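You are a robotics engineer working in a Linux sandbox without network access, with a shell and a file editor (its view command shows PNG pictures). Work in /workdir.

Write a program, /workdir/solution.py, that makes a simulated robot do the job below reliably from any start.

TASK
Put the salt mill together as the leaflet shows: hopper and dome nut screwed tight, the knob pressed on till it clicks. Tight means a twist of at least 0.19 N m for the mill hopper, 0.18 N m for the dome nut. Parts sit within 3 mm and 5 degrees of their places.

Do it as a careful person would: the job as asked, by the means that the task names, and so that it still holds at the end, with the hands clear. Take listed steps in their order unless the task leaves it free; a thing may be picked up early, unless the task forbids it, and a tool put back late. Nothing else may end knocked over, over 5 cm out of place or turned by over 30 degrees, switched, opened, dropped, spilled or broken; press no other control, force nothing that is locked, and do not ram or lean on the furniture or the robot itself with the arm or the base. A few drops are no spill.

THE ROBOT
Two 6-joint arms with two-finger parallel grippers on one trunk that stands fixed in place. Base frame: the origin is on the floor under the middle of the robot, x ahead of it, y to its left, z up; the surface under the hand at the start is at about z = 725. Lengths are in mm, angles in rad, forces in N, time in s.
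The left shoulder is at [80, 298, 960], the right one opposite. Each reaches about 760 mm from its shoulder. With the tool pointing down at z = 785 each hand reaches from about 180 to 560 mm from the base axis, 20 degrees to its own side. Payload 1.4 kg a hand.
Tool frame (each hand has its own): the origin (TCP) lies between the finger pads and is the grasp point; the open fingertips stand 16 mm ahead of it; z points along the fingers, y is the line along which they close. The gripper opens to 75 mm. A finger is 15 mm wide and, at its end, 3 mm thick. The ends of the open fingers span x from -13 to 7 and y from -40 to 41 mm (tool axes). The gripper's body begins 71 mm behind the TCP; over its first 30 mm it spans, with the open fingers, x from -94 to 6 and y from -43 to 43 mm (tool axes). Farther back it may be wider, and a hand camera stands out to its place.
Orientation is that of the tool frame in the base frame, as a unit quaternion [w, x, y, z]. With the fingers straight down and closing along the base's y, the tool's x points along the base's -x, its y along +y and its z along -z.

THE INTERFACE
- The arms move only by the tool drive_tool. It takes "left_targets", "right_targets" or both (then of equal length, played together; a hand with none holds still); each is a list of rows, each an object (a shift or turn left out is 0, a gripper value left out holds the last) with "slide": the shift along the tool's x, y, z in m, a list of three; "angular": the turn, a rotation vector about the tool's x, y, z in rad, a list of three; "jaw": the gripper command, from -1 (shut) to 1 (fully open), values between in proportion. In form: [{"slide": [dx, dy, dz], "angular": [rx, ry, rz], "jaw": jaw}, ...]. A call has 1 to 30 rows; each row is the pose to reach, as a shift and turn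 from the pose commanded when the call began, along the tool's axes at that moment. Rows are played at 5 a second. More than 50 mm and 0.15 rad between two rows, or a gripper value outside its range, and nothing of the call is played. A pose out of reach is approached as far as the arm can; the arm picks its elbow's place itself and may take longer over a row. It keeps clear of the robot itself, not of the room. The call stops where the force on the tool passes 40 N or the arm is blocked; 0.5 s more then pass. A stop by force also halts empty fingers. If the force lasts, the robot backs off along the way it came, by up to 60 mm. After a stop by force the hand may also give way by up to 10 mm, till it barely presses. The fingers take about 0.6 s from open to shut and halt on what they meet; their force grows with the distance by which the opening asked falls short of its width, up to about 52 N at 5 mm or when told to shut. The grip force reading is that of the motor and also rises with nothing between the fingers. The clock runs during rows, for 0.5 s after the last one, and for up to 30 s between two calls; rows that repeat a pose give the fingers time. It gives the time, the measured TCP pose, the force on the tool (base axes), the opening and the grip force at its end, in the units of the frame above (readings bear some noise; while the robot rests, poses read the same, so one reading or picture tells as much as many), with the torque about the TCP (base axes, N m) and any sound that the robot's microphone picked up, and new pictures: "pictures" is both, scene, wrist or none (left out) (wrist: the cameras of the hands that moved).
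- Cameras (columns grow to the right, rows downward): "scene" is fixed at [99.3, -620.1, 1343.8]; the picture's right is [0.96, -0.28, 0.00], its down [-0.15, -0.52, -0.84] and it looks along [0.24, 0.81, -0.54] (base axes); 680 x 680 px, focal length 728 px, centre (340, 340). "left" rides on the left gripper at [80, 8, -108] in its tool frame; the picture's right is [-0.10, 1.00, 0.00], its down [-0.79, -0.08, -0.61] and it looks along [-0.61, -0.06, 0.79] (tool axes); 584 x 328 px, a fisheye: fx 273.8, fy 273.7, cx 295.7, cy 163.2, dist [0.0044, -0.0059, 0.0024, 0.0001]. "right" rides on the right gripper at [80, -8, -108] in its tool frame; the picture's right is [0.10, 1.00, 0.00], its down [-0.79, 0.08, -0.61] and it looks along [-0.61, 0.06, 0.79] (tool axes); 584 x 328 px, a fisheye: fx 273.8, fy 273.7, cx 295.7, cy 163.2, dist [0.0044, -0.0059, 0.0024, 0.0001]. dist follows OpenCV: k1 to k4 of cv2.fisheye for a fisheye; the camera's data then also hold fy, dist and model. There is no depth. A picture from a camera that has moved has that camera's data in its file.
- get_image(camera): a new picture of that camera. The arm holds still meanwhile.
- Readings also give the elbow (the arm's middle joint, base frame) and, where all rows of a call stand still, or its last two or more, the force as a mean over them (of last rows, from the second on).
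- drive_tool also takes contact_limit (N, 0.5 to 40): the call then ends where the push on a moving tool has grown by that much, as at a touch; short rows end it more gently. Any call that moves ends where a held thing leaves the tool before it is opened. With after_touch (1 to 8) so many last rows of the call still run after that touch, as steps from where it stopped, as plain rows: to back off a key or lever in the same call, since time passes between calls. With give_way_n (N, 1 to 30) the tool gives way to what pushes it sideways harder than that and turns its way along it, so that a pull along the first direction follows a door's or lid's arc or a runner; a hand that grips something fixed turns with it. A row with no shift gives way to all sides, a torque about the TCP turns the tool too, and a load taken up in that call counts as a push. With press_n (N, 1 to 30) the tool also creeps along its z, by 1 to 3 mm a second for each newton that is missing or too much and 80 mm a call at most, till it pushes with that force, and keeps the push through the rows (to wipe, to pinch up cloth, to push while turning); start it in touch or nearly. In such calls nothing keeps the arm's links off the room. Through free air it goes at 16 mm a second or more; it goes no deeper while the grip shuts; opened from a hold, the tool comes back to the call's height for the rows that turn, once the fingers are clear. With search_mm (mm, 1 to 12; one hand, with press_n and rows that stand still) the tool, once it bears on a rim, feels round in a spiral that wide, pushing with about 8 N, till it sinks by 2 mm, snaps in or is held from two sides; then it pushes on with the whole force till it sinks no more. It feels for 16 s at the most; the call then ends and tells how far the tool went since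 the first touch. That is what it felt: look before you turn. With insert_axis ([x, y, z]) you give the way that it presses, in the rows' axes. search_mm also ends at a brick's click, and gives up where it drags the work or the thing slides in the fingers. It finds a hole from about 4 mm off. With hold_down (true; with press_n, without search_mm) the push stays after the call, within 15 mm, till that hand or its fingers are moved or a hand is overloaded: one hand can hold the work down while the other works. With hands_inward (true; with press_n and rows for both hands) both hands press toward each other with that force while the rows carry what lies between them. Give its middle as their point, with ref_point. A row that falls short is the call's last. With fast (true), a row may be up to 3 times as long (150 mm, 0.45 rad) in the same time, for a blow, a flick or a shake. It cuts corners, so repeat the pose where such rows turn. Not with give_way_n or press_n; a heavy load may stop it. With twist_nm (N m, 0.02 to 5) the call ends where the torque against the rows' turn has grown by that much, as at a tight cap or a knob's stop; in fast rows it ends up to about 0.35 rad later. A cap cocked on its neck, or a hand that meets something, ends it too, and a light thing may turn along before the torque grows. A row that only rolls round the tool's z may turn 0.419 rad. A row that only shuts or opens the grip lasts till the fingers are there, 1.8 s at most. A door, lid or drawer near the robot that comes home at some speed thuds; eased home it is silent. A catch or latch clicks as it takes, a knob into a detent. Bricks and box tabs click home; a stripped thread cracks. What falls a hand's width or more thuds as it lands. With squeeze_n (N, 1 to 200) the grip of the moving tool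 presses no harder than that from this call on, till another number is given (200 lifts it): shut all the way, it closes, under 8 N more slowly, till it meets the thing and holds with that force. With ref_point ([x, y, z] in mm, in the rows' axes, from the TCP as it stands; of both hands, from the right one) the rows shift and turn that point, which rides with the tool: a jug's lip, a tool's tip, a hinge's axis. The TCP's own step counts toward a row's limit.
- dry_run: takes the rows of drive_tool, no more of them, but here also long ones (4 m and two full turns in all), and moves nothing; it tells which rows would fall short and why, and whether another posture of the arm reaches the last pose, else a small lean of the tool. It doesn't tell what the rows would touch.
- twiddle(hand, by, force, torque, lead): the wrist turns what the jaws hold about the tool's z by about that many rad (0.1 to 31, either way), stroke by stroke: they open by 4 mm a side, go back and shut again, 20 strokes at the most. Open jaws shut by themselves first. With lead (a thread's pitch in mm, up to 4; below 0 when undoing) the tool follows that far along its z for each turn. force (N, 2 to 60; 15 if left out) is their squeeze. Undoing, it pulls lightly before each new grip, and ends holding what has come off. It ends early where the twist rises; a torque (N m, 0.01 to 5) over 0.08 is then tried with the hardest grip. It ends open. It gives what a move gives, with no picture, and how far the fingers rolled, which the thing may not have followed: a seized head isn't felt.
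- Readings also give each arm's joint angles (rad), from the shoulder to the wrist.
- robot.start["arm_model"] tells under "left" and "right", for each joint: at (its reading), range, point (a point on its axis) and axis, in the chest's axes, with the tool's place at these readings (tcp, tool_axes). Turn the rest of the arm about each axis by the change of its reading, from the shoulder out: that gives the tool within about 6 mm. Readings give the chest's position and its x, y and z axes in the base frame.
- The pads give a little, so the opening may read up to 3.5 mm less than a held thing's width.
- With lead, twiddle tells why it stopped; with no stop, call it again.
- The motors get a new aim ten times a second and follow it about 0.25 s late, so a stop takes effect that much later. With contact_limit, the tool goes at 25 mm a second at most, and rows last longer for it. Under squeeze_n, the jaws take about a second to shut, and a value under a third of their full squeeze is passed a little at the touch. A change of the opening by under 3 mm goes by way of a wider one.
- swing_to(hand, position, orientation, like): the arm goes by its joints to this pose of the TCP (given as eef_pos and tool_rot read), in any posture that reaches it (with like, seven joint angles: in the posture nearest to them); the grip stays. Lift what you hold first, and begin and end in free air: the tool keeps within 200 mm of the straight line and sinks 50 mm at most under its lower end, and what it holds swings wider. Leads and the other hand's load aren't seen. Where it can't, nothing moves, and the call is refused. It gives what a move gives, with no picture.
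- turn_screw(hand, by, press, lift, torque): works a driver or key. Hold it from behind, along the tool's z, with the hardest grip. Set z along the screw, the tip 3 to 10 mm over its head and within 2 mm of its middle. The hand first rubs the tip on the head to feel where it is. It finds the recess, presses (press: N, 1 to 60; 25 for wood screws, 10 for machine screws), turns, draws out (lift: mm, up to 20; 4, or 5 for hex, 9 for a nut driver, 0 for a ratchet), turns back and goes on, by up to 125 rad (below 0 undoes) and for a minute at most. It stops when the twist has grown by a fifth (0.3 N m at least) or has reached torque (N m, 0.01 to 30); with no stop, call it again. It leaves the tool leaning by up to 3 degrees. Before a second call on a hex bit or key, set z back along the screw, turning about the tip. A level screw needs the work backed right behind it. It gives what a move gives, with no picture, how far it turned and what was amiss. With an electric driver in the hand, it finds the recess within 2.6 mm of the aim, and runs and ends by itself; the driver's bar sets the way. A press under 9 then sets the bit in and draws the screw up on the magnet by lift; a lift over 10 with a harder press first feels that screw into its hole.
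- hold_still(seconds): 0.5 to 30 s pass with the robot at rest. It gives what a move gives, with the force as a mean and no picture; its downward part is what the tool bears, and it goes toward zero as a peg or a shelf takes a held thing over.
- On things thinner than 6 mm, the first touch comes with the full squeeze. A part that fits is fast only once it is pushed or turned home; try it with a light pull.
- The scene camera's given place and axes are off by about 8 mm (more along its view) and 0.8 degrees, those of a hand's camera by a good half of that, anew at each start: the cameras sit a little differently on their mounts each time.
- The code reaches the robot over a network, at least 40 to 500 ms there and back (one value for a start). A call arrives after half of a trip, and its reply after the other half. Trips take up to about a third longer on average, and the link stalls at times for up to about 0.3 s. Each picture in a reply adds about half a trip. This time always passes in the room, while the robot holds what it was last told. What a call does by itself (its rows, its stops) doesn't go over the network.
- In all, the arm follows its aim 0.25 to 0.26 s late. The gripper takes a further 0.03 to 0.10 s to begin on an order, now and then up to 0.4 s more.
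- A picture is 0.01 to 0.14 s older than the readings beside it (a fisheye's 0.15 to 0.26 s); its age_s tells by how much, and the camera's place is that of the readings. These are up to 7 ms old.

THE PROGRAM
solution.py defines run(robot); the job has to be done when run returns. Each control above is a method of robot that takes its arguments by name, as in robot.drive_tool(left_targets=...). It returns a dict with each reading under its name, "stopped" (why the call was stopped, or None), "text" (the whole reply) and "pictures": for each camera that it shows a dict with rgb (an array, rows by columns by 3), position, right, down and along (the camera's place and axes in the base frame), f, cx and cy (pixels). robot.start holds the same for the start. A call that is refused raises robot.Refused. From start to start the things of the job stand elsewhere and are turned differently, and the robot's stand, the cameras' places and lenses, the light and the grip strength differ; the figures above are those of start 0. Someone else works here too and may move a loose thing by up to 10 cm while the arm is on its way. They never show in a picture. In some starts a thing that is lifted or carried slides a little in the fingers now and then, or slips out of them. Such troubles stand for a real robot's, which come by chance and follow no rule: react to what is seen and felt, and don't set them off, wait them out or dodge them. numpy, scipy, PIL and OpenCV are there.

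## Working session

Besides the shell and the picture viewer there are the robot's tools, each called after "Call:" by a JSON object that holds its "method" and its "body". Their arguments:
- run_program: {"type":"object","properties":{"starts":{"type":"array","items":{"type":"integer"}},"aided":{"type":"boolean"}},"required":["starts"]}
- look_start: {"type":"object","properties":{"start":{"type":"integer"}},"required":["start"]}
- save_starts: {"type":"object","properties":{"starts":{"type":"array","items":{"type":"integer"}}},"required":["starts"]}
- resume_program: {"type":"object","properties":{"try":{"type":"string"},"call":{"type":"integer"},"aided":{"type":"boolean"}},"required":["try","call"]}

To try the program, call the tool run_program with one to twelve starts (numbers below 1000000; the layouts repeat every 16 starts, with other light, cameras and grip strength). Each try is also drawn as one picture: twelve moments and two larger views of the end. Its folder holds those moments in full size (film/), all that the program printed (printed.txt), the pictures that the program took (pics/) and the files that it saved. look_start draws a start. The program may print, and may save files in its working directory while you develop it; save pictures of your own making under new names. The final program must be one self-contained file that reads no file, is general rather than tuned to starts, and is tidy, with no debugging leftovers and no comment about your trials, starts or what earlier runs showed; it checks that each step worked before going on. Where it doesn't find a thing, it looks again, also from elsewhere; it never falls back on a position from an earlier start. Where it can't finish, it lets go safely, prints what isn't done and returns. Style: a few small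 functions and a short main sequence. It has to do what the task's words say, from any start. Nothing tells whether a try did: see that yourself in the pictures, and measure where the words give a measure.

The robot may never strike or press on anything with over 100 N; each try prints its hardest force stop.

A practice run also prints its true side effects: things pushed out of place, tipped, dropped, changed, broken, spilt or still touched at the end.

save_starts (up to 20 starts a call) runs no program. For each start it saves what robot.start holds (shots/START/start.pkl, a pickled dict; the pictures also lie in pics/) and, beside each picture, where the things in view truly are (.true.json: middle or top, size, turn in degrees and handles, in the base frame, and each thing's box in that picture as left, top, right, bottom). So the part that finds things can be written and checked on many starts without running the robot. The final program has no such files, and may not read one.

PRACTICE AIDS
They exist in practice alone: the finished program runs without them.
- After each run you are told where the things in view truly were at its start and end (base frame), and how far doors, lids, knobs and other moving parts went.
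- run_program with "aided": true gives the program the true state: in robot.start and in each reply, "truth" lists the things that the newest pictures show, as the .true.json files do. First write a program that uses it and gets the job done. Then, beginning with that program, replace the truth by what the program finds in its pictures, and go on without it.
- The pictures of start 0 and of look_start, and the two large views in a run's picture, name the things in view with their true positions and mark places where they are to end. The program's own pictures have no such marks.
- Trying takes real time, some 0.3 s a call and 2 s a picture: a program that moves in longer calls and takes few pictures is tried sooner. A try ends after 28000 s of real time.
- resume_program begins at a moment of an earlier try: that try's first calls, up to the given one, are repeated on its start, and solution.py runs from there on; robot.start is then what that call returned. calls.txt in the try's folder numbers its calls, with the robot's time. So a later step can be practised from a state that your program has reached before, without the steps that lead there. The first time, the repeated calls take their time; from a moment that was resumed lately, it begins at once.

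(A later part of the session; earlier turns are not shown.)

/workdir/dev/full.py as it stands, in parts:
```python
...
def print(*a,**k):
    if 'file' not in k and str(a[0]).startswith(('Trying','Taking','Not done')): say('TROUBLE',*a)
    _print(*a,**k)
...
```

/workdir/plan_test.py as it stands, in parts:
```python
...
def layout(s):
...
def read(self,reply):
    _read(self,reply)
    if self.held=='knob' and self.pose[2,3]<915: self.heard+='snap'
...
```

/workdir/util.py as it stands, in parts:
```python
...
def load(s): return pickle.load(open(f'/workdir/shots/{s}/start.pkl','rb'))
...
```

```bash
cd /workdir; cat v/p1.txt v/p2.txt | cut -c1-190
```

```text
0 1 drawer FAIL o [450.  55.] rel [-167.  248.] -74 ASIDE dome:l0 ASIDE ASIDE ASIDE ASIDE ASIDE {'the drawer is out of reach'} 6s
0 2 drawer FAIL o [450.  55.] rel [-163.  281.] -74 ASIDE dome:l0 ASIDE ASIDE ASIDE ASIDE ASIDE {'the drawer is out of reach'} 6s
0 3 drawer FAIL o [450.  55.] rel [-165.  292.] -74 ASIDE dome:l0 ASIDE ASIDE ASIDE ASIDE ASIDE {'the drawer is out of reach'} 6s
0 7 drawer FAIL o [450.  55.] rel [-168.  258.] -74 ASIDE dome:l0 ASIDE ASIDE ASIDE ASIDE ASIDE {'the drawer is out of reach'} 6s
0 8 drawer FAIL o [450.  55.] rel [-161.  291.] -74 ASIDE dome:l0 ASIDE ASIDE ASIDE ASIDE ASIDE {'the drawer is out of reach'} 6s
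0 10 drawer FAIL o [450.  55.] rel [-141.  254.] -74 ASIDE dome:l0 ASIDE ASIDE ASIDE ASIDE ASIDE {'the drawer is out of reach'} 6s
0 11 drawer FAIL o [450.  55.] rel [-171.  273.] -74 ASIDE dome:l0 ASIDE ASIDE ASIDE ASIDE ASIDE {'the drawer is out of reach'} 6s
0 1 lid FAIL o [450.  55.] rel [ 58. -69.] 0 ASIDE ASIDE ASIDE ASIDE ASIDE {'the lid is out of reach'} 9s
0 3 dome nut FAIL o [450.  55.] rel [-139.   19.] 0 ASIDE ASIDE ASIDE ASIDE ASIDE {'the dome nut is out of reach'} 7s
layout 0 bad 9 of 60
1 4 hopper FAIL o [550. -45.] rel [-81. 266.] 0 ASIDE ASIDE ASIDE ASIDE ASIDE {'the hopper is out of reach'} 11s
1 4 knob FAIL o [550. -45.] rel [-73. -21.] 0 ASIDE ASIDE ASIDE ASIDE ASIDE {'the knob is out of reach'} 8s
layout 1 bad 2 of 60
layout 2 bad 0 of 59
layout 3 bad 0 of 60
4 0 crank FAIL o [500. 155.] rel [-121.  -92.] -110 ASIDE ASIDE ASIDE ASIDE ASIDE {'the crank is out of reach'} 7s
4 3 knob FAIL o [500. 155.] rel [ -37. -244.] 0 ASIDE ASIDE ASIDE ASIDE ASIDE {'the knob is out of reach'} 8s
layout 4 bad 2 of 60
5 1 burr ring FAIL o [500.   5.] rel [70. 67.] 0 ASIDE ASIDE ASIDE ASIDE ASIDE {'the burr ring is out of reach'} 12s
5 3 crank FAIL o [500.   5.] rel [  21. -187.] 90 cran:r7 cran:r9 cran:r10 cran:r10 cran:r12 {'there is no free way'} 2s
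8 3 burr ring FAIL o [500.   5.] rel [59. 85.] 0 ASIDE ASIDE ASIDE ASIDE ASIDE {'the burr ring is out of reach'} 9s
8 3 hopper FAIL o [500.   5.] rel [-157.  340.] 0 ASIDE ASIDE ASIDE ASIDE ASIDE {'the hopper is out of reach'} 9s
8 4 hopper FAIL o [500.   5.] rel [-172.  334.] 0 ASIDE ASIDE ASIDE ASIDE ASIDE {'the hopper is out of reach'} 10s
8 3 dome nut FAIL o [500.   5.] rel [ 62. -70.] 0 ASIDE ASIDE ASIDE ASIDE ASIDE {'the dome nut is out of reach'} 6s
8 4 dome nut FAIL o [500.   5.] rel [ 39. -48.] 0 ASIDE ASIDE ASIDE ASIDE ASIDE {'the dome nut is out of reach'} 6s
layout 8 bad 5 of 60
9 0 collar FAIL o [500. 105.] rel [  33. -106.] 0 ASIDE cran:l1 ASIDE ASIDE ASIDE ASIDE {'the collar is out of reach'} 9s
9 1 collar FAIL o [500. 105.] rel [  42. -105.] 0 ASIDE ASIDE ASIDE ASIDE ASIDE {'the collar is out of reach'} 10s
9 2 collar FAIL o [500. 105.] rel [  68. -118.] 0 ASIDE ASIDE ASIDE ASIDE ASIDE {'the collar is out of reach'} 9s
9 4 crank FAIL o [500. 105.] rel [  26. -222.] 150 ASIDE ASIDE ASIDE ASIDE ASIDE {'the crank is out of reach'} 5s
layout 9 bad 4 of 60
10 1 collar FAIL o [500. 105.] rel [  54. -115.] 0 ASIDE ASIDE ASIDE ASIDE ASIDE {'the collar is out of reach'} 12s
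10 2 collar FAIL o [500. 105.] rel [ 67. -72.] 0 ASIDE ASIDE ASIDE ASIDE ASIDE {'the collar is out of reach'} 12s
10 4 collar FAIL o [500. 105.] rel [  69. -126.] 0 ASIDE ASIDE ASIDE ASIDE ASIDE {'the collar is out of reach'} 14s
10 5 collar FAIL o [500. 105.] rel [ 53. -98.] 0 ASIDE ASIDE ASIDE ASIDE ASIDE {'the collar is out of reach'} 14s
layout 10 bad 4 of 60
11 0 burr ring FAIL o [450. -45.] rel [53. 67.] 0 ASIDE ASIDE ASIDE ASIDE ASIDE {'the burr ring is out of reach'} 18s
11 1 burr ring FAIL o [450. -45.] rel [52. 57.] 0 ASIDE ASIDE ASIDE ASIDE ASIDE {'the burr ring is out of reach'} 14s
11 3 burr ring FAIL o [450. -45.] rel [68. 59.] 0 ASIDE ASIDE ASIDE ASIDE ASIDE {'the burr ring is out of reach'} 15s
11 4 burr ring FAIL o [450. -45.] rel [56. 58.] 0 ASIDE ASIDE ASIDE ASIDE ASIDE {'the burr ring is out of reach'} 18s
11 5 burr ring FAIL o [450. -45.] rel [54. 70.] 0 ASIDE ASIDE ASIDE ASIDE ASIDE {'the burr ring is out of reach'} 18s
layout 11 bad 5 of 60
```

```bash
cd /workdir; kill -- -$(cat /tmp/bash_jobs.1000/1fd3ed494bf3/pid) 2>/dev/null; cat > t.py <<'E'
from core import *
S=set()
for f in glob.glob('runs/0*_start*/pics/0[0-2]*.true.json')+glob.glob('shots/*/pics/*.true.json'):
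    s=open(f).read()
    if 'leaflet' not in s: continue
    X=json.load(open(f)); X=X['things'] if isinstance(X,dict) and 'things' in X else X
    st=int(f.split('/')[1].split('start')[-1])%16
    for t in X:
        if 'leaflet' in t['name']: S.add((st,t['name'],*t['centre'],*t['size'],t['yaw'],t['tilt'],*t['foot_top_z']))
import plan_test
for s in sorted(S): print(s[0],s[1],np.array(s[2:4])-plan_test.layout(s[0])['base'][:2,3],s[4:])
E
./py t.py
```

```text
8 leaflet [167. -26.] (830.0, 460.0, 160.0, 209.0, -86.0, 0, 725.0, 934.0)
```

```bash
cd /workdir; ps aux | grep python | head; wc -l src/*.py; cat move_test.py; cat src/f_bench.py
```

```text
agent     3516  0.0  0.0   4320  2676 ?        S    14:24   0:00 grep python
   166 src/a_geometry.py
   226 src/b_camera.py
   216 src/c_shapes.py
   178 src/d_arm.py
    58 src/e_find.py
   262 src/f_bench.py
   203 src/g_hands.py
   552 src/h_steps.py
    57 src/i_main.py
  1918 total
"a part is displaced just before its step; can the planner still fetch it?"
from plan_test import *
import plan_test as P, copy, io, contextlib
TRUE=Shape(*[ring(0,30,0,120,frame((x,y,0))) for x in(-85,20) for y in(335,435)],ring(0,15,0,19,frame((-170,390,0))),box((98,200),(-240,260),(0,200)))
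PART={1:'drawer',4:'burr ring',6:'hopper',8:'lid',9:'collar',10:'crank',11:'dome nut',13:'knob'}
def displaced(b,name,around,rng):
    sh=SHAPES[name]
    for _ in range(300):
        p=moved(around,rng.uniform(45,100)*turn(2,rng.uniform(0,7))[0]); pts=apply(p,sh.inside); rel=pts[:,:2]-b.origin
        if distance_to(b.things(name)+[(TRUE,frame((*b.origin,TABLE)))],pts,40).min()>11 and rel[:,0].min()>-228 and rel[:,1].min()>-273: return p
class Done(Exception): pass
def go(s,count):
    robot=Fake(); b=Assembly(robot); b.poses=layout(s); first=dict(b.poses); b.origin=b.poses['base'][:2,3].copy(); b.room.append((SURROUNDINGS,frame((*b.origin,TABLE)))); n=bad=0
    for k,(label,step) in list(enumerate(STEPS))[1:14]:
        for j in range(count*(k in PART)*(2 if k in(1,6) else 1)):
            rng=np.random.default_rng([s,k,j]); name=PART[k]
            c=copy.deepcopy(b,{id(x):x for x,_ in b.room}); p=displaced(c,name,first[name],rng)
            if p is None: continue
            c.poses[name]=p; LOG.clear(); out=io.StringIO(); n+=1
            def stop(*a): raise Done
            c.watch=c.sight_in=stop; t=time.time()
            try:
                with contextlib.redirect_stdout(out): ok=attempt(robot,c,label,step)
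            except Done: ok=True
            bad+=not ok
            if not ok or out.getvalue(): print(s,j,name,'ok' if ok else 'FAIL','o',b.origin,'rel',(p[:2,3]-b.origin).round(),round(np.degrees(heading(p))),' '.join(LOG)[:60],set(l.split(': ')[1] for l in out.getvalue().splitlines()),'%.0fs'%(time.time()-t),flush=True)
        attempt(robot,b,label,step)
    print('layout',s,'bad',bad,'of',n,flush=True)
if __name__=='__main__':
    for s in eval(sys.argv[1]): go(s,int(sys.argv[2]))


# ---------------------------------------------------------------- the bench: where things are, and ways between them

# What stands around the work, from the foot of the mill's base: leaflet, shelf, bottles and the neighbouring tables.
SURROUNDINGS = Shape(Hull([(x, y, z) for x, z in ((86, 0), (170, 212), (280, 0)) for y in (-265, 245)]),
                     box((105, 600), (-310, 900), (278, 700)), box((-117, 280), (303, 470), (0, 208)),
                     box((-190, 280), (370, 900), (0, 60)), box((-260, 400), (-800, -288), (-50, 16)),
                     box((-200, 400), (-800, -335), (0, 62)))
TRUNK = Shape(box((-150, 162), (-400, 400), (0, 845)), *[box((-50, 150), (y - 85, y + 85), (0, 1000)) for y in (-300, 300)])
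TABLE_LOW, TABLE_HIGH = np.array([-235, -280]), np.array([85, 300])
YAWS = {"base": range(-24, 25, 4), "drawer": range(0, 360, 6), "crank": range(0, 360, 5), "spindle rest": range(0, 90, 6)}
FIRST_LOOKS = ((330, 260, 990, -45, 20, 15), (340, 150, 985, 20, 35, 0), (330, 30, 975, 0, 12, 10),
               (320, 60, 1040, -25, 30, 10), (330, 170, 965, -5, -5, 0))
CLOSER_LOOKS = ((-170, 170, 900, 0, 0, 0), (-180, 30, 890, -15, 5, 10), (-70, 60, 910, -35, 25, 0),
                (-120, 120, 880, 25, 40, -10), (-50, 190, 920, -10, 22, 15), (-110, 180, 900, -70, 15, 0))

# Balls (x, y, z, radius) that fill a finger and the rest of the hand, in the tool's frame.
FINGER_BALLS = np.array([(x, r, z, r) for z, r, xs in ((14.5, 1.7, (5.5, -2)), (6, 3, (4, -8)), (-4, 4, (3, -6, -15)),
                         (-18, 6, (1, -12, -25)), (-35, 9.5, (-2, -20, -40)), (-50, 13, (-6, -30, -55, -80))) for x in xs])
HAND_BALLS = np.array([(x, y, -75, 20) for x in (-14, -44, -74) for y in (-27, 0, 27)] + [(-88, 0, -94, 20)]
                      + [(-44, 0, z, 33) for z in (-110, -140, -170)] + [(x, 0, -123, 11) for x in (5, 30, 55)]
                      + [(90, y, -120, 19) for y in (-9, 9)])
LINK_BALLS = [(3, (x, 0, z), 37) for x, z in ((-80, 74), (-50, 74), (-60, 35), (0, 0))] + [
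    (2, (-60, 0, z), 40) for z in (50, 100, 150, 200)] + [(2, (0, 0, 0), 55)]

# Guesses for a part in the hand: how far it has slid, and the uncertainty of its shifts and turns.
STANDING = [(0, (1.5, 0.7, 0.3, 0.008, 0.005, 0.06))]
CARRIED = [(0, (1.5, 0.7, 1.5, 0.008, 0.03, 0.06))] + [(slip, (3, 0.7, 3, 0.02, 0.09, 0.06)) for slip in (0, -7, -14, 7)]


def mirrored(side, x, y, z, yaw, pitch, roll, origin=(0, 0)):
    """A pose given for the left hand, for either hand."""
    sign = -SIGN[side]
    return tool((origin[0] + x, origin[1] + sign * y, z), sign * yaw, pitch, sign * roll)


def balls_of(frames, opening):
    """An arm as balls, the fingers' first."""
    hand = np.vstack([(FINGER_BALLS + [0, opening / 2, 0, 0]) * [1, sign, 1, 1] for sign in (-1, 1)] + [HAND_BALLS])
    return np.vstack([np.c_[apply(frames[6], hand[:, :3]), hand[:, 3]]]
                     + [np.r_[apply(frames[link], centre), radius] for link, centre, radius in LINK_BALLS])


def clearest(views, shape, pose):
    points = apply(pose, shape.inside)
    return sorted(views, key=lambda view: -view.sees(points).mean() / np.linalg.norm(view.pose[:3, 3] - pose[:3, 3]))[:6]


class Bench:
    """What the robot knows of the table, and its ways of looking and moving there."""

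    def __init__(self, robot):
        self.arms = {side: Arm(robot, side) for side in SIGN}
        self.arms["left"].other, self.arms["right"].other = self.arms["right"], self.arms["left"]
        self.poses, self.room = {}, [(TRUNK, np.eye(4))]
        self.sight, self.origin, self.built = None, None, {"base": np.eye(4)}
        self.mishaps, self.chance = 0, np.random.default_rng(0)

    def things(self, *but):
        return [(SHAPES[name], pose) for name, pose in self.poses.items() if name not in but]

    def holder(self, name):
        return next((arm for arm in self.arms.values() if arm.held == name), None)

    def clearance(self, arm, poses, opening, things, theirs=None, load=None):
        """The room that the arm has at each pose of the hand."""
        postures = [arm.frames(np.clip(arm.joints_at(pose), LOWEST - 0.1, HIGHEST + 0.1)) for pose in poses]
        balls = np.array([balls_of(frames, opening) for frames in postures])
        room = distance_to(things + self.room, balls[..., :3], 80)
        body = slice(2 * len(FINGER_BALLS), None)
        room[:, body] = np.minimum(room[:, body], balls[:, body, 2] - TABLE)
        if theirs is not None:
            room = np.minimum(room, (cdist(balls[..., :3].reshape(-1, 3), theirs[:, :3]) - theirs[:, 3] - 10).min(1).reshape(room.shape))
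        room = (room - balls[..., 3]).min(1)
        if load is not None:
            carried = np.array([apply(frames[6], load) for frames in postures])
            room = np.minimum(room, distance_to(things + self.room, carried, 40).min(1) - 2)
        return room

    def way_to(self, arm, goal, opening):
        """The clearest of several ways up, over and down, or None. A load is best kept low and away from the table's edge."""
        load = apply(arm.grip, SHAPES[arm.held].inside) if arm.held else None
        start, ways = arm.pose, []
        theirs = balls_of(arm.other.frames(arm.other.joints), arm.other.opening)
        for rise, pull in product((0, 20, 45, 90, 150), (0, 90, -50)):
            top = max(start[2, 3], goal[2, 3]) + rise
            corners = [start] + [moved(pose, (-pull, 0, top - pose[2, 3])) for pose in (start, goal)] + [goal]
            for way in [corners] + [[start, goal]] * (rise == pull == 0):
                poses = [pose for a, b in zip(way, way[1:]) for pose in between(a, b, 28)]
                room = self.clearance(arm, poses, opening, self.things(), theirs, load)
                cost = (np.maximum(28 - room, 0) ** 2 + 3).sum() + 600 * sum(max(0, -slack(arm.joints_at(pose))) for pose in poses)
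                if arm.held:
                    feet = (np.array(poses) @ arm.grip)[:, :3, 3]
                    cost += (feet[:, 2] - TABLE).sum() / 4 + (np.maximum(self.origin + TABLE_LOW + 60 - feet[:, :2], 0) ** 2).sum() / 8
                if room.min() >= min(-3, room[0] - 3):
                    ways.append((cost, [start] + poses))
        return min(ways, key=lambda way: way[0], default=(0, None))[1]

    def travel(self, arm, goal, opening=None):
        """Moves the hand to goal, clear of all things."""
        for _ in range(2):
            way = self.way_to(arm, goal, max(opening or 0, arm.opening))
            if not way:
                raise Trouble("there is no free way")
            arm.follow(way[1:-1] + between(*way[-2:], 10), opening, rest=2)
            if np.linalg.norm((arm.pose - goal)[:3, 3]) < 35:
                before = arm.readings_at(way[-2])
                return arm.learn_friction(before, np.sign(arm.q - before) * (np.abs(arm.q - before) > 0.012))
        raise Trouble(f"the {arm.side} hand does not get there")

    def park(self, arm):
        goal = mirrored(arm.side, 300, 350, 1020, 0, 10, 0)
        if np.linalg.norm(goal - arm.pose) > 40:
            self.travel(arm, goal)

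    def look(self, arm):
        view = self.sight.locate(arm.picture())
        arm.errors, arm.play = self.sight.errors[arm.side], view.play
        return view

    def pictures_from(self, looks, origin=(0, 0)):
        """Pictures from both hands; after trouble their places shift a little."""
        views, origin = [], np.add(origin, bool(self.mishaps) * self.chance.uniform(-22, 22, 2))
        for arm in [arm for arm in self.arms.values() if not arm.held]:
            self.park(arm.other)
            for look in looks:
                poses = [moved(mirrored(arm.side, *look, origin), rise * UP) for rise in range(0, 121, 30)]
                self.travel(arm, poses[self.clearance(arm, poses, 75, self.things()).clip(max=20).argmax()], 75)
                views.append(arm.picture())
        return views

    def calibrate(self, views):
        self.sight = Sight(views)
        for arm in self.arms.values():
            arm.errors = self.sight.errors[arm.side]

    def level(self, views):
        """Corrects the robot's stand so that the things found have their feet on the table."""
        feet = np.array([pose[:3, 3] for name, pose in self.poses.items() if name != "spindle"])
        middle = feet.mean(0)
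        slope = np.linalg.lstsq(feet[:, :2] - middle[:2], feet[:, 2] - middle[2], rcond=None)[0]
        change = frame((*middle[:2], TABLE), rot([-slope[1], slope[0], 0])) @ frame(-middle)
        self.poses = {name: upright(apply(change, pose[:3, 3]), heading(pose)) for name, pose in self.poses.items()}
        self.sight.points = apply(change, self.sight.points)
        for item in views + list(self.arms.values()):
            item.stand = change @ item.stand
        for view in views:
            view.place(self.sight.errors[view.side])

    def find_base(self, views):
        self.calibrate(views)
        if not self.find("base", Plan(views, (300, -200), (720, 300))):
            raise Trouble("the base was not found")
        self.level(views)

    def survey(self):
        """Calibrates both arms by sight, and finds the base and then all other things."""
        self.poses, self.room = {}, self.room[:1]
        views = self.pictures_from(FIRST_LOOKS)
        self.find_base(views)
        self.origin = self.poses["base"][:2, 3]
        self.room.append((SURROUNDINGS, frame((*self.origin, TABLE))))
        views += self.pictures_from(CLOSER_LOOKS, self.origin)
        self.find_base(views)
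        self.find_loose(views)
        self.level(views)

    def find_loose(self, views):
        """Finds the things on the table anew; one that is not clearly seen elsewhere is taken to be where it was."""
        before = self.poses
        self.poses = {name: pose for name, pose in before.items() if name in self.built or pose[2, 3] > TABLE + 40}
        plan = Plan(views, self.origin + TABLE_LOW, self.origin + TABLE_HIGH)
        for name in [name for name in SHAPES if name not in self.poses and not self.holder(name)]:
            if not self.find(name, plan, 0.65 if name in before else 0.45) and name in before:
                self.poses[name] = before[name]

    def search(self):
        """Looks over the table again, for the mill and the loose things."""
        views = [self.sight.locate(view) for view in self.pictures_from(CLOSER_LOOKS, self.origin)]
        if not self.measure(["base"], clearest(views, SHAPES["base"], self.poses["base"]), least=0.3):
            self.poses = {"base": self.poses["base"]}
            self.find("base", Plan(views, self.poses["base"][:2, 3] - 130, self.poses["base"][:2, 3] + 130))
        self.set_mill(self.poses["base"])
        self.find_loose(views)

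    def set_mill(self, base):
        """Notes that the base, with all that is built on it, stands on the table there."""
        base = upright((*base[:2, 3], TABLE), heading(base))
        self.poses.update({name: base @ pose for name, pose in self.built.items()})

    def find(self, name, plan, least=0.45):
        """Seeks a thing in a plan of the table, by its edges and its colour."""
        shape, others, found = SHAPES[name], self.things(name), []
        if name == "spindle":
            candidates = [(0.5, moved(pose, 6 * UP)) for other, pose in self.poses.items() if other == "spindle rest"]
        else:
            candidates = [(score, pose) for score, pose in plan.candidates(shape, spun(np.eye(4), YAWS.get(name, [0])), 24)
                          if distance_to(others, apply(pose, shape.inside), -99).min() > 0]
        for score, pose in candidates[:6]:
            if found and max(merit for merit, _ in found) > 0.6 and score < 0.6 * candidates[0][0]:
                break
            views = clearest(plan.views, shape, pose)
            motion, quality = fit([(shape, pose)], views, np.r_[2, 2, 2, 0, 0, 0.04 * (name in YAWS)], others, pose[:3, 3])
            found.append((quality + score / 2 - plan.discolour(shape, motion @ pose, views), motion @ pose))
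        score, pose = max(found, key=lambda pair: pair[0], default=(0, None))
        self.note("found", [name], [merit for merit, _ in found] or 0, pose[:3, 3] if found else 0)
        if score > least:
            self.poses[name] = pose
        return score > least

    def measure(self, names, views, shift=3.0, height=1.2, lean=0.0, spin=0.05, along=(), least=0.2):
        """Corrects the pose of things, as one body, from views; things named in along go with them. Tells if they are there."""
        spread = np.r_[shift, shift, height, lean, lean, spin * (names[0] in YAWS)]
        motion, quality = fit([(SHAPES[name], self.poses[name]) for name in names], views, spread,
                              self.things(*names) + self.loads(), self.poses[names[0]][:3, 3])
        self.note("measure", names, views, motion, quality)
        if quality > least:
            self.poses.update({name: motion @ self.poses[name] for name in {*names, *along}})
        return quality > least

    def in_clear_sight(self, view, name):
        """Tells if a view shows a thing with neither other things nor the other arm before it."""
        arm, points = self.arms[view.side].other, apply(self.poses[name], SHAPES[name].inside[:40])
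        balls, lines = balls_of(arm.frames(arm.joints), arm.opening), np.linspace(view.pose[:3, 3], points, 50)
        clear = (np.linalg.norm(lines[:, :, None] - balls[:, :3], axis=3) > balls[:, 3] + 15).all(2)
        clear &= distance_to(self.things(name), lines) > 0
        return (view.sees(points) & clear.all(0)).mean() > 0.85

    def check_loose(self, views, names):
        """Makes sure that those of the named things that the views show still stand where they were."""
        for name in names:
            pose, spread = self.poses[name], np.r_[2, 2, 1, 0, 0, 0.03 * (name in YAWS)]
            qualities = [fit([(SHAPES[name], pose)], [view], spread, self.things(name), pose[:3, 3])[1]
                         for view in views if self.in_clear_sight(view, name)]
            self.note("check", [name], qualities or [-1])
            if max(qualities, default=1) < 0.38:
                raise Trouble(f"the {name} is not where it was seen")

    def loads(self):
        """The parts that are held, and the hands that hold them."""
        return [thing for arm in self.arms.values() if arm.held
                for thing in [(SHAPES[arm.held], arm.part)] + hand_shapes(arm.pose, arm.opening + 2)]

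    def measure_grip(self, arm, views, guesses=CARRIED):
        """Corrects the pose of the held part in the hand, by the first guess that fits well or else the best; tells if it is there."""
        hand, fits, shiny = views[0].hand, [], arm.held == "spindle"
        for slip, spread in guesses:
            start = moved(hand @ arm.squared(), slip * UP)
            spread = np.array(spread) * [1, *[0.4 if shiny else 1] * 3, 1, arm.held in YAWS]
            motion, quality = fit([(SHAPES[arm.held], start)], views, spread, self.things() + self.loads()[1:],
                                  apply(hand, (0, 0, 10)), turn(2, np.radians(tool_angles(hand)[0])))
            fits.append((quality - (0.07 if shiny else 0.04) * bool(fits) - abs(slip) / 700, motion @ start))
            if quality > 0.6:
                break
        quality, pose = max(fits, key=lambda pair: pair[0])
        self.note("grip", [arm.held], views, pose @ inverse(hand @ arm.grip), quality)
        if quality > 0.15:
            arm.grip = inverse(hand) @ pose
        if quality > 0.55 and not shiny:
            arm.middle += 0.25 * (apply(arm.grip, arm.hold.point)[1] - arm.middle)
        return quality > 0.15
```

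```bash
cd /workdir; cat src/g_hands.py; cat src/e_find.py
```

```text
# ---------------------------------------------------------------- picking up and putting down

Grip = namedtuple("Grip", "point width opening lift yaws pitches")
ANY, PITCHES = range(0, 360, 15), (20, 27, 34, 41)

# How far down the fingertips reach on each part, its width there, the opening to come with, the hand's way up and its headings.
GRIPS = {
    "base": Grip((0, 0, 72), 47.4, 68, 30, ANY, PITCHES),
    "drawer": Grip((-16, 0, 22), 56, 75, 40, (0, 180), PITCHES[:2]),
    "burr ring": Grip((0, 0, 10.5), 35.4, 55, 32, ANY, PITCHES),
    "spindle": Grip((0, 0, 50), 12, 36, 35, ANY, PITCHES),
    "hopper": Grip((0, 0, 32), 57.4, 75, 40, ANY, PITCHES),
    "lid": Grip((0, 0, 11), 26, 46, 32, ANY, PITCHES),
    "collar": Grip((0, 0, 1.2), 33.2, 53, 30, ANY, PITCHES[:3]),
    "crank": Grip((0, 0, 1.2), 24.4, 44, 35, (-25, -12, 0, 12, 25, 170, 180, 190), PITCHES[:3]),
    "dome nut": Grip((0, 0, 1.5), 26.2, 46, 35, ANY, PITCHES[:3]),
    "knob": Grip((0, 0, 11), 29.6, 50, 40, ANY, PITCHES),
}
# Other grips, which serve only to turn a part or to set it aside.
SPARE_GRIPS = {
    "drawer": [Grip((36.5, 0, 22), 5, 26, 35, (90, 270), PITCHES[:2]), Grip((-42, 0, 32), 6, 26, 30, (90, 270), PITCHES[:2])],
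    "crank": [Grip((45, 0, 0.5), 12, 30, 35, (0, 180), PITCHES[:2])],
}
Choice = namedtuple("Choice", "cost arm grip grasp goal")
NO_CHOICE = Choice(50, None, None, None, None)
SURROUND = Shape(ring(0, 100, 0, 100))


def grasp_of(grip, yaw, pitch):
    """The hand's pose in the part's frame."""
    return tool(grip.point + 5.5 * np.sin(np.radians(pitch)) * UP, yaw, pitch) @ frame(-FINGERTIP)


def grips(arm, grip):
    return max(-4.5, 1 - grip.width) < arm.opening - grip.width < 2


class Hands(Bench):
    """Picks parts up and puts them down."""

    def awkwardness(self, arm, name, grip, hand, rise, known):
        """The cost of having the hand at a pose and rise mm above it; over 50 it cannot be done. Chance varies it after trouble."""
        key = (arm.side, rise, *np.round(hand[:3], 1).ravel() + 0.0)
        if key not in known:
            poses = [hand, moved(hand, rise * UP)]
            joints = [arm.joints_at(pose) for pose in poses]
            free = min(map(slack, joints))
            room = self.clearance(arm, poses, grip.opening, self.things(name)).min() if free > 0 else 0
            known[key] = 99 if room < 2 else ((max(0, 16 - room) / 5) ** 2 + (max(0, 0.3 - free) / 0.15) ** 2 + (joints[0][5] / 1.3) ** 2
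                                              + ((tool_angles(hand)[1] - 18) / 20) ** 2 + self.mishaps * self.chance.random())
        return known[key]

    def choose(self, name, start, goals, hover=30, known=None, sweep=(0,), spare=()):
        """The best arm and grasp for bringing a part from start to one of the goals."""
        known, best = {} if known is None else known, NO_CHOICE
        for arm, grip in product(self.arms.values(), [GRIPS[name], *spare]):
            for grasp in [grasp_of(grip, yaw, pitch) for yaw, pitch in product(grip.yaws, grip.pitches)]:
                cost = self.awkwardness(arm, name, grip, start @ grasp, grip.lift, known) + 2 * (grip in spare)
                for goal in goals if cost < best.cost else ():
                    total = cost + max(self.awkwardness(arm, name, grip, moved(pose, 14 * UP) @ grasp, hover - 14, known)
                                       for pose in spun(goal, sweep))
                    if total < best.cost:
                        best = Choice(total, arm, grip, grasp, goal)
        return best

    def free_spots(self, name, here, keep_free):
        """Free poses on the table for a part, in groups by place; roomy places near here come first."""
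        shape, things, groups = SHAPES[name], self.things(name) + self.room + list(keep_free), []
        low, high = self.origin + TABLE_LOW + (20, 10), self.origin + TABLE_HIGH
        to_edge = lambda points: np.minimum(points[:, :2] - low, high - points[:, :2]).min(1)
        room_at = lambda points: np.minimum(distance_to(things, points, 150), to_edge(points) + 12)
        spots = np.array(list(product(np.arange(low[0], high[0], 12), np.arange(low[1], high[1], 12), [TABLE])))
        room = room_at(spots + 4 * UP)
        merit = np.minimum(room, 40 + shape.half[:2].max()) - 0.05 * np.linalg.norm(spots - here[:3, 3], axis=1)
        while len(groups) < 7 and merit.max() > 0:
            spot = spots[merit.argmax()]
            poses = [pose @ frame(-shape.middle * [1, 1, 0]) for pose in spun(frame(spot), range(0, 360, 30))]
            groups.append([pose for pose in poses if room_at(apply(pose, shape.inside)).min() > 14])
            merit[np.linalg.norm(spots - spot, axis=1) < 45] = 0
        return groups

    def approach(self, name, choice):
        """Brings the hand over a part, and makes sure by sight that neither it nor another thing has been moved."""
        arm, grip = choice.arm, choice.grip
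        if arm is None:
            raise Trouble(f"the {name} is out of reach")
        self.park(arm.other)
        if self.poses[name][2, 3] < TABLE + 12:
            self.poses[name][2, 3] = TABLE + 6 * (name == "spindle")
        self.travel(arm, moved(self.poses[name] @ choice.grasp, grip.lift * UP), grip.opening)
        view = self.look(arm)
        if not self.measure([name], [view], height=0.4, least=0.28):
            if name not in self.built:
                del self.poses[name]
            raise Trouble(f"the {name} is not where it was seen")
        others = [other for other in self.poses if other not in (name, "spindle", *self.built)]
        if others and not self.mishaps:
            self.check_loose([view, self.look(arm.other)], others)

    def pick(self, name, choice):
        """Grips a part and sees how it lies in the hand."""
        self.approach(name, choice)
        arm, grip = choice.arm, choice.grip
        hand = self.poses[name] @ choice.grasp
        arm.go(moved(hand, 6 * UP), 12)
        arm.go(hand, 4)
        arm.settle(hand, FINGERTIP, 1.2, 1.2, tries=6)
        arm.jaws(0, squeeze_n=200)
        if not grips(arm, grip):
            arm.jaws(grip.opening)
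            arm.rise(grip.lift)
            raise Trouble(f"the fingers missed the {name}")
        view = self.look(arm)
        arm.held, arm.hold, arm.grip = name, grip, inverse(view.hand) @ self.poses.pop(name)
        arm.grip = arm.squared()
        self.measure_grip(arm, [view], STANDING)

    def ease(self, arm, opening):
        """Takes the push off the hand, then opens it."""
        arm.drive([arm.q + arm.sag + np.clip(arm.aim - arm.q - arm.sag, -FRICTION / 2, FRICTION / 2)])
        arm.jaws(opening)

    def let_go(self, arm, rise=30):
        name = arm.held
        self.poses[name], arm.held = arm.part, None
        self.ease(arm, min(75, arm.opening + 16))
        arm.rise(rise)
        return name

    def put_down(self, arm, goal):
        """Stands the held part on the table."""
        self.travel(arm, moved(goal, 22 * UP) @ inverse(arm.grip))
        arm.go(moved(goal, -1.5 * UP) @ inverse(arm.grip), 6)
        name = self.let_go(arm, arm.hold.lift)
        self.poses[name] = upright((*self.poses[name][:2, 3], TABLE), heading(self.poses[name]) * (name in YAWS))
        self.measure([name], [self.look(arm)])

    def way_aside(self, name, keep_free, then=(), sweep=(0,)):
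        """The best choice for moving a part to a free place; with then, to one from which it can be brought to such a goal."""
        known, options = {}, [(999, NO_CHOICE)]
        for goals in self.free_spots(name, self.poses[name], keep_free):
            for goal in goals:
                choice = self.choose(name, self.poses[name], [goal], known=known, spare=SPARE_GRIPS.get(name, ()))
                if choice.arm:
                    options.append((choice.cost + (self.choose(name, goal, then, 30, known, sweep).cost if then else 0), choice))
            if min(cost for cost, _ in options) < 5:
                break
        return min(options, key=lambda option: option[0])[1]

    def make_room(self, name, keep_free):
        """Sets aside the nearest loose neighbour of a part that cannot be gripped."""
        away = lambda other: np.linalg.norm((self.poses[other] - self.poses[name])[:2, 3])
        zone = [*keep_free, (SURROUND, self.poses[name])]
        for other in sorted(set(self.poses) - {name, "spindle", "spindle rest", *self.built}, key=away)[:3]:
            choice = self.way_aside(other, zone)
            if choice.arm and away(other) < 130:
                return self.move(other, choice)

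    def move(self, name, choice):
        self.pick(name, choice)
        choice.arm.rise(25)
        self.put_down(choice.arm, choice.goal)

    def set_aside(self, name, keep_free, then=(), sweep=(0,)):
        choice = self.way_aside(name, keep_free, then, sweep)
        if not choice.arm:
            self.make_room(name, keep_free)
            choice = self.way_aside(name, keep_free, then, sweep)
        self.move(name, choice)

    def clear(self, zone, but):
        """Sets aside the parts that stand in a zone."""
        for name in self.standing_in(zone, but):
            self.set_aside(name, zone)

    def standing_in(self, zone, but):
        return [name for name, pose in self.poses.items()
                if name not in but and distance_to(zone, apply(pose, SHAPES[name].inside)).min() < 0]

    def handiest(self, arm, goals, hover=30):
        """The goal that the held part can best be brought to."""
        hand = lambda goal: moved(goal, 14 * UP) @ inverse(arm.grip)
        return min(goals, key=lambda goal: self.awkwardness(arm, arm.held, arm.hold, hand(goal), hover - 14, {}))

    def fetch(self, name, goals, hover, keep_free=(), sweep=(0,)):
        """Picks a part up so that it can be brought to one of the goals; returns the arm and that goal."""
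        if self.holder(name):
            return self.holder(name), self.handiest(self.holder(name), goals, hover)
        if name not in self.poses:
            raise Trouble(f"the {name} was not found")
        choice = self.choose(name, self.poses[name], goals, hover, sweep=sweep)
        for bearable in (20, 30, 49):
            if choice.cost > bearable:
                if name == "spindle":
                    self.make_room(name, keep_free)
                else:
                    self.set_aside(name, keep_free, [moved(goal, (hover - 30) * UP) for goal in goals], sweep)
                choice = self.choose(name, self.poses[name], goals, hover, sweep=sweep)
        self.pick(name, choice)
        choice.arm.rise(25, 6)
        return choice.arm, choice.goal


# ---------------------------------------------------------------- finding things on the table

CELL, MARGIN = 1.5, 90


class Plan:
    """The edges that several views agree on, as maps seen from above, one for each height."""

    def __init__(self, views, low, high):
        self.views, self.maps = views, {}
        self.grid = np.stack(np.meshgrid(*[np.arange(a, b, CELL) for a, b in zip(low, high)], indexing="ij"), -1)

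    def edges_at(self, height):
        if height not in self.maps:
            points = np.dstack([self.grid, np.full(self.grid.shape[:2], TABLE + height)])[::4, ::4]
            size = np.array(points.shape[1::-1]) * 4
            stretch = lambda coarse: cv2.warpAffine(coarse.astype(np.float32), np.eye(2, 3) * 4, size, borderMode=cv2.BORDER_REPLICATE)
            total, weights = 0, 0.3
            for view in self.views:
                pixels, offset = stretch(view.pixels(points)), view.pose[:3, 3] - points
                weight = stretch(offset[..., 2] * 300 ** 2 / np.linalg.norm(offset, axis=2) ** 3).clip(0, 2)
                weight *= cv2.remap(view.free, pixels, None, cv2.INTER_NEAREST)
                tones = cv2.remap(view.tones, pixels, None, cv2.INTER_LINEAR)
                slope = cv2.Sobel(tones, -1, 0, 1) + 1j * cv2.Sobel(tones, -1, 1, 0)
                total = total + weight * (slope ** 2).sum(2) / ((np.abs(slope) ** 2).sum(2) + 9)
                weights = weights + weight
            self.maps[height] = [np.pad(cv2.GaussianBlur(part / weights, (0, 0), 0.8), MARGIN) for part in (total.real, total.imag)]
        return self.maps[height]

    def candidates(self, shape, poses, count):
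        """The likeliest places of a shape that rests on the table in one of the given poses."""
        best, which = np.zeros(self.grid.shape[:2], np.float32), np.zeros(self.grid.shape[:2], int)
        for k, pose in enumerate(poses):
            starts, ends = edges_of(shape, pose, np.array([9.0, 5, 3000]), 4.5)
            points, along = (starts + ends) / 2, (ends - starts) @ [1, 1j, 0]
            seen = (np.abs(along) > 1.5) & (distance_to([(shape, pose)], points + SIGHT_LINE * UP) > -0.6).all(0)
            seen &= distance_to([(shape, pose)], points + 9 * UP) > 0.5
            score = np.zeros_like(best)
            for point, way in zip(points[seen], -(along[seen] / np.abs(along[seen])) ** 2):
                i, j = np.round(point[:2] / CELL).astype(int) + MARGIN
                for edges, factor in zip(self.edges_at(5 * round(point[2] / 5)), (way.real, way.imag)):
                    cv2.scaleAdd(edges[i:i + score.shape[0], j:j + score.shape[1]], factor, score, score)
            score /= seen.sum()
            which[score > best] = k
            best = np.maximum(best, score)
        peaks = np.argwhere((best == cv2.dilate(best, np.ones((13, 13)))) & (best > 0))
        peaks = peaks[np.argsort(-best[tuple(peaks.T)])[:count]]
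        return [(best[i, j], moved(poses[which[i, j]], (*self.grid[i, j], TABLE))) for i, j in peaks]

    def discolour(self, shape, pose, views):
        """A penalty for a colour that is not the shape's."""
        if shape.tint is None:
            return 0
        table = np.dstack([self.grid, np.full(self.grid.shape[:2], TABLE)])[::12, ::12].reshape(-1, 3)
        tints = [view.colour(apply(pose, shape.inside)) - view.colour(table[view.sees(table)]) for view in views]
        return max(0, np.linalg.norm(np.median(tints, 0) - shape.tint) - 0.2)
```

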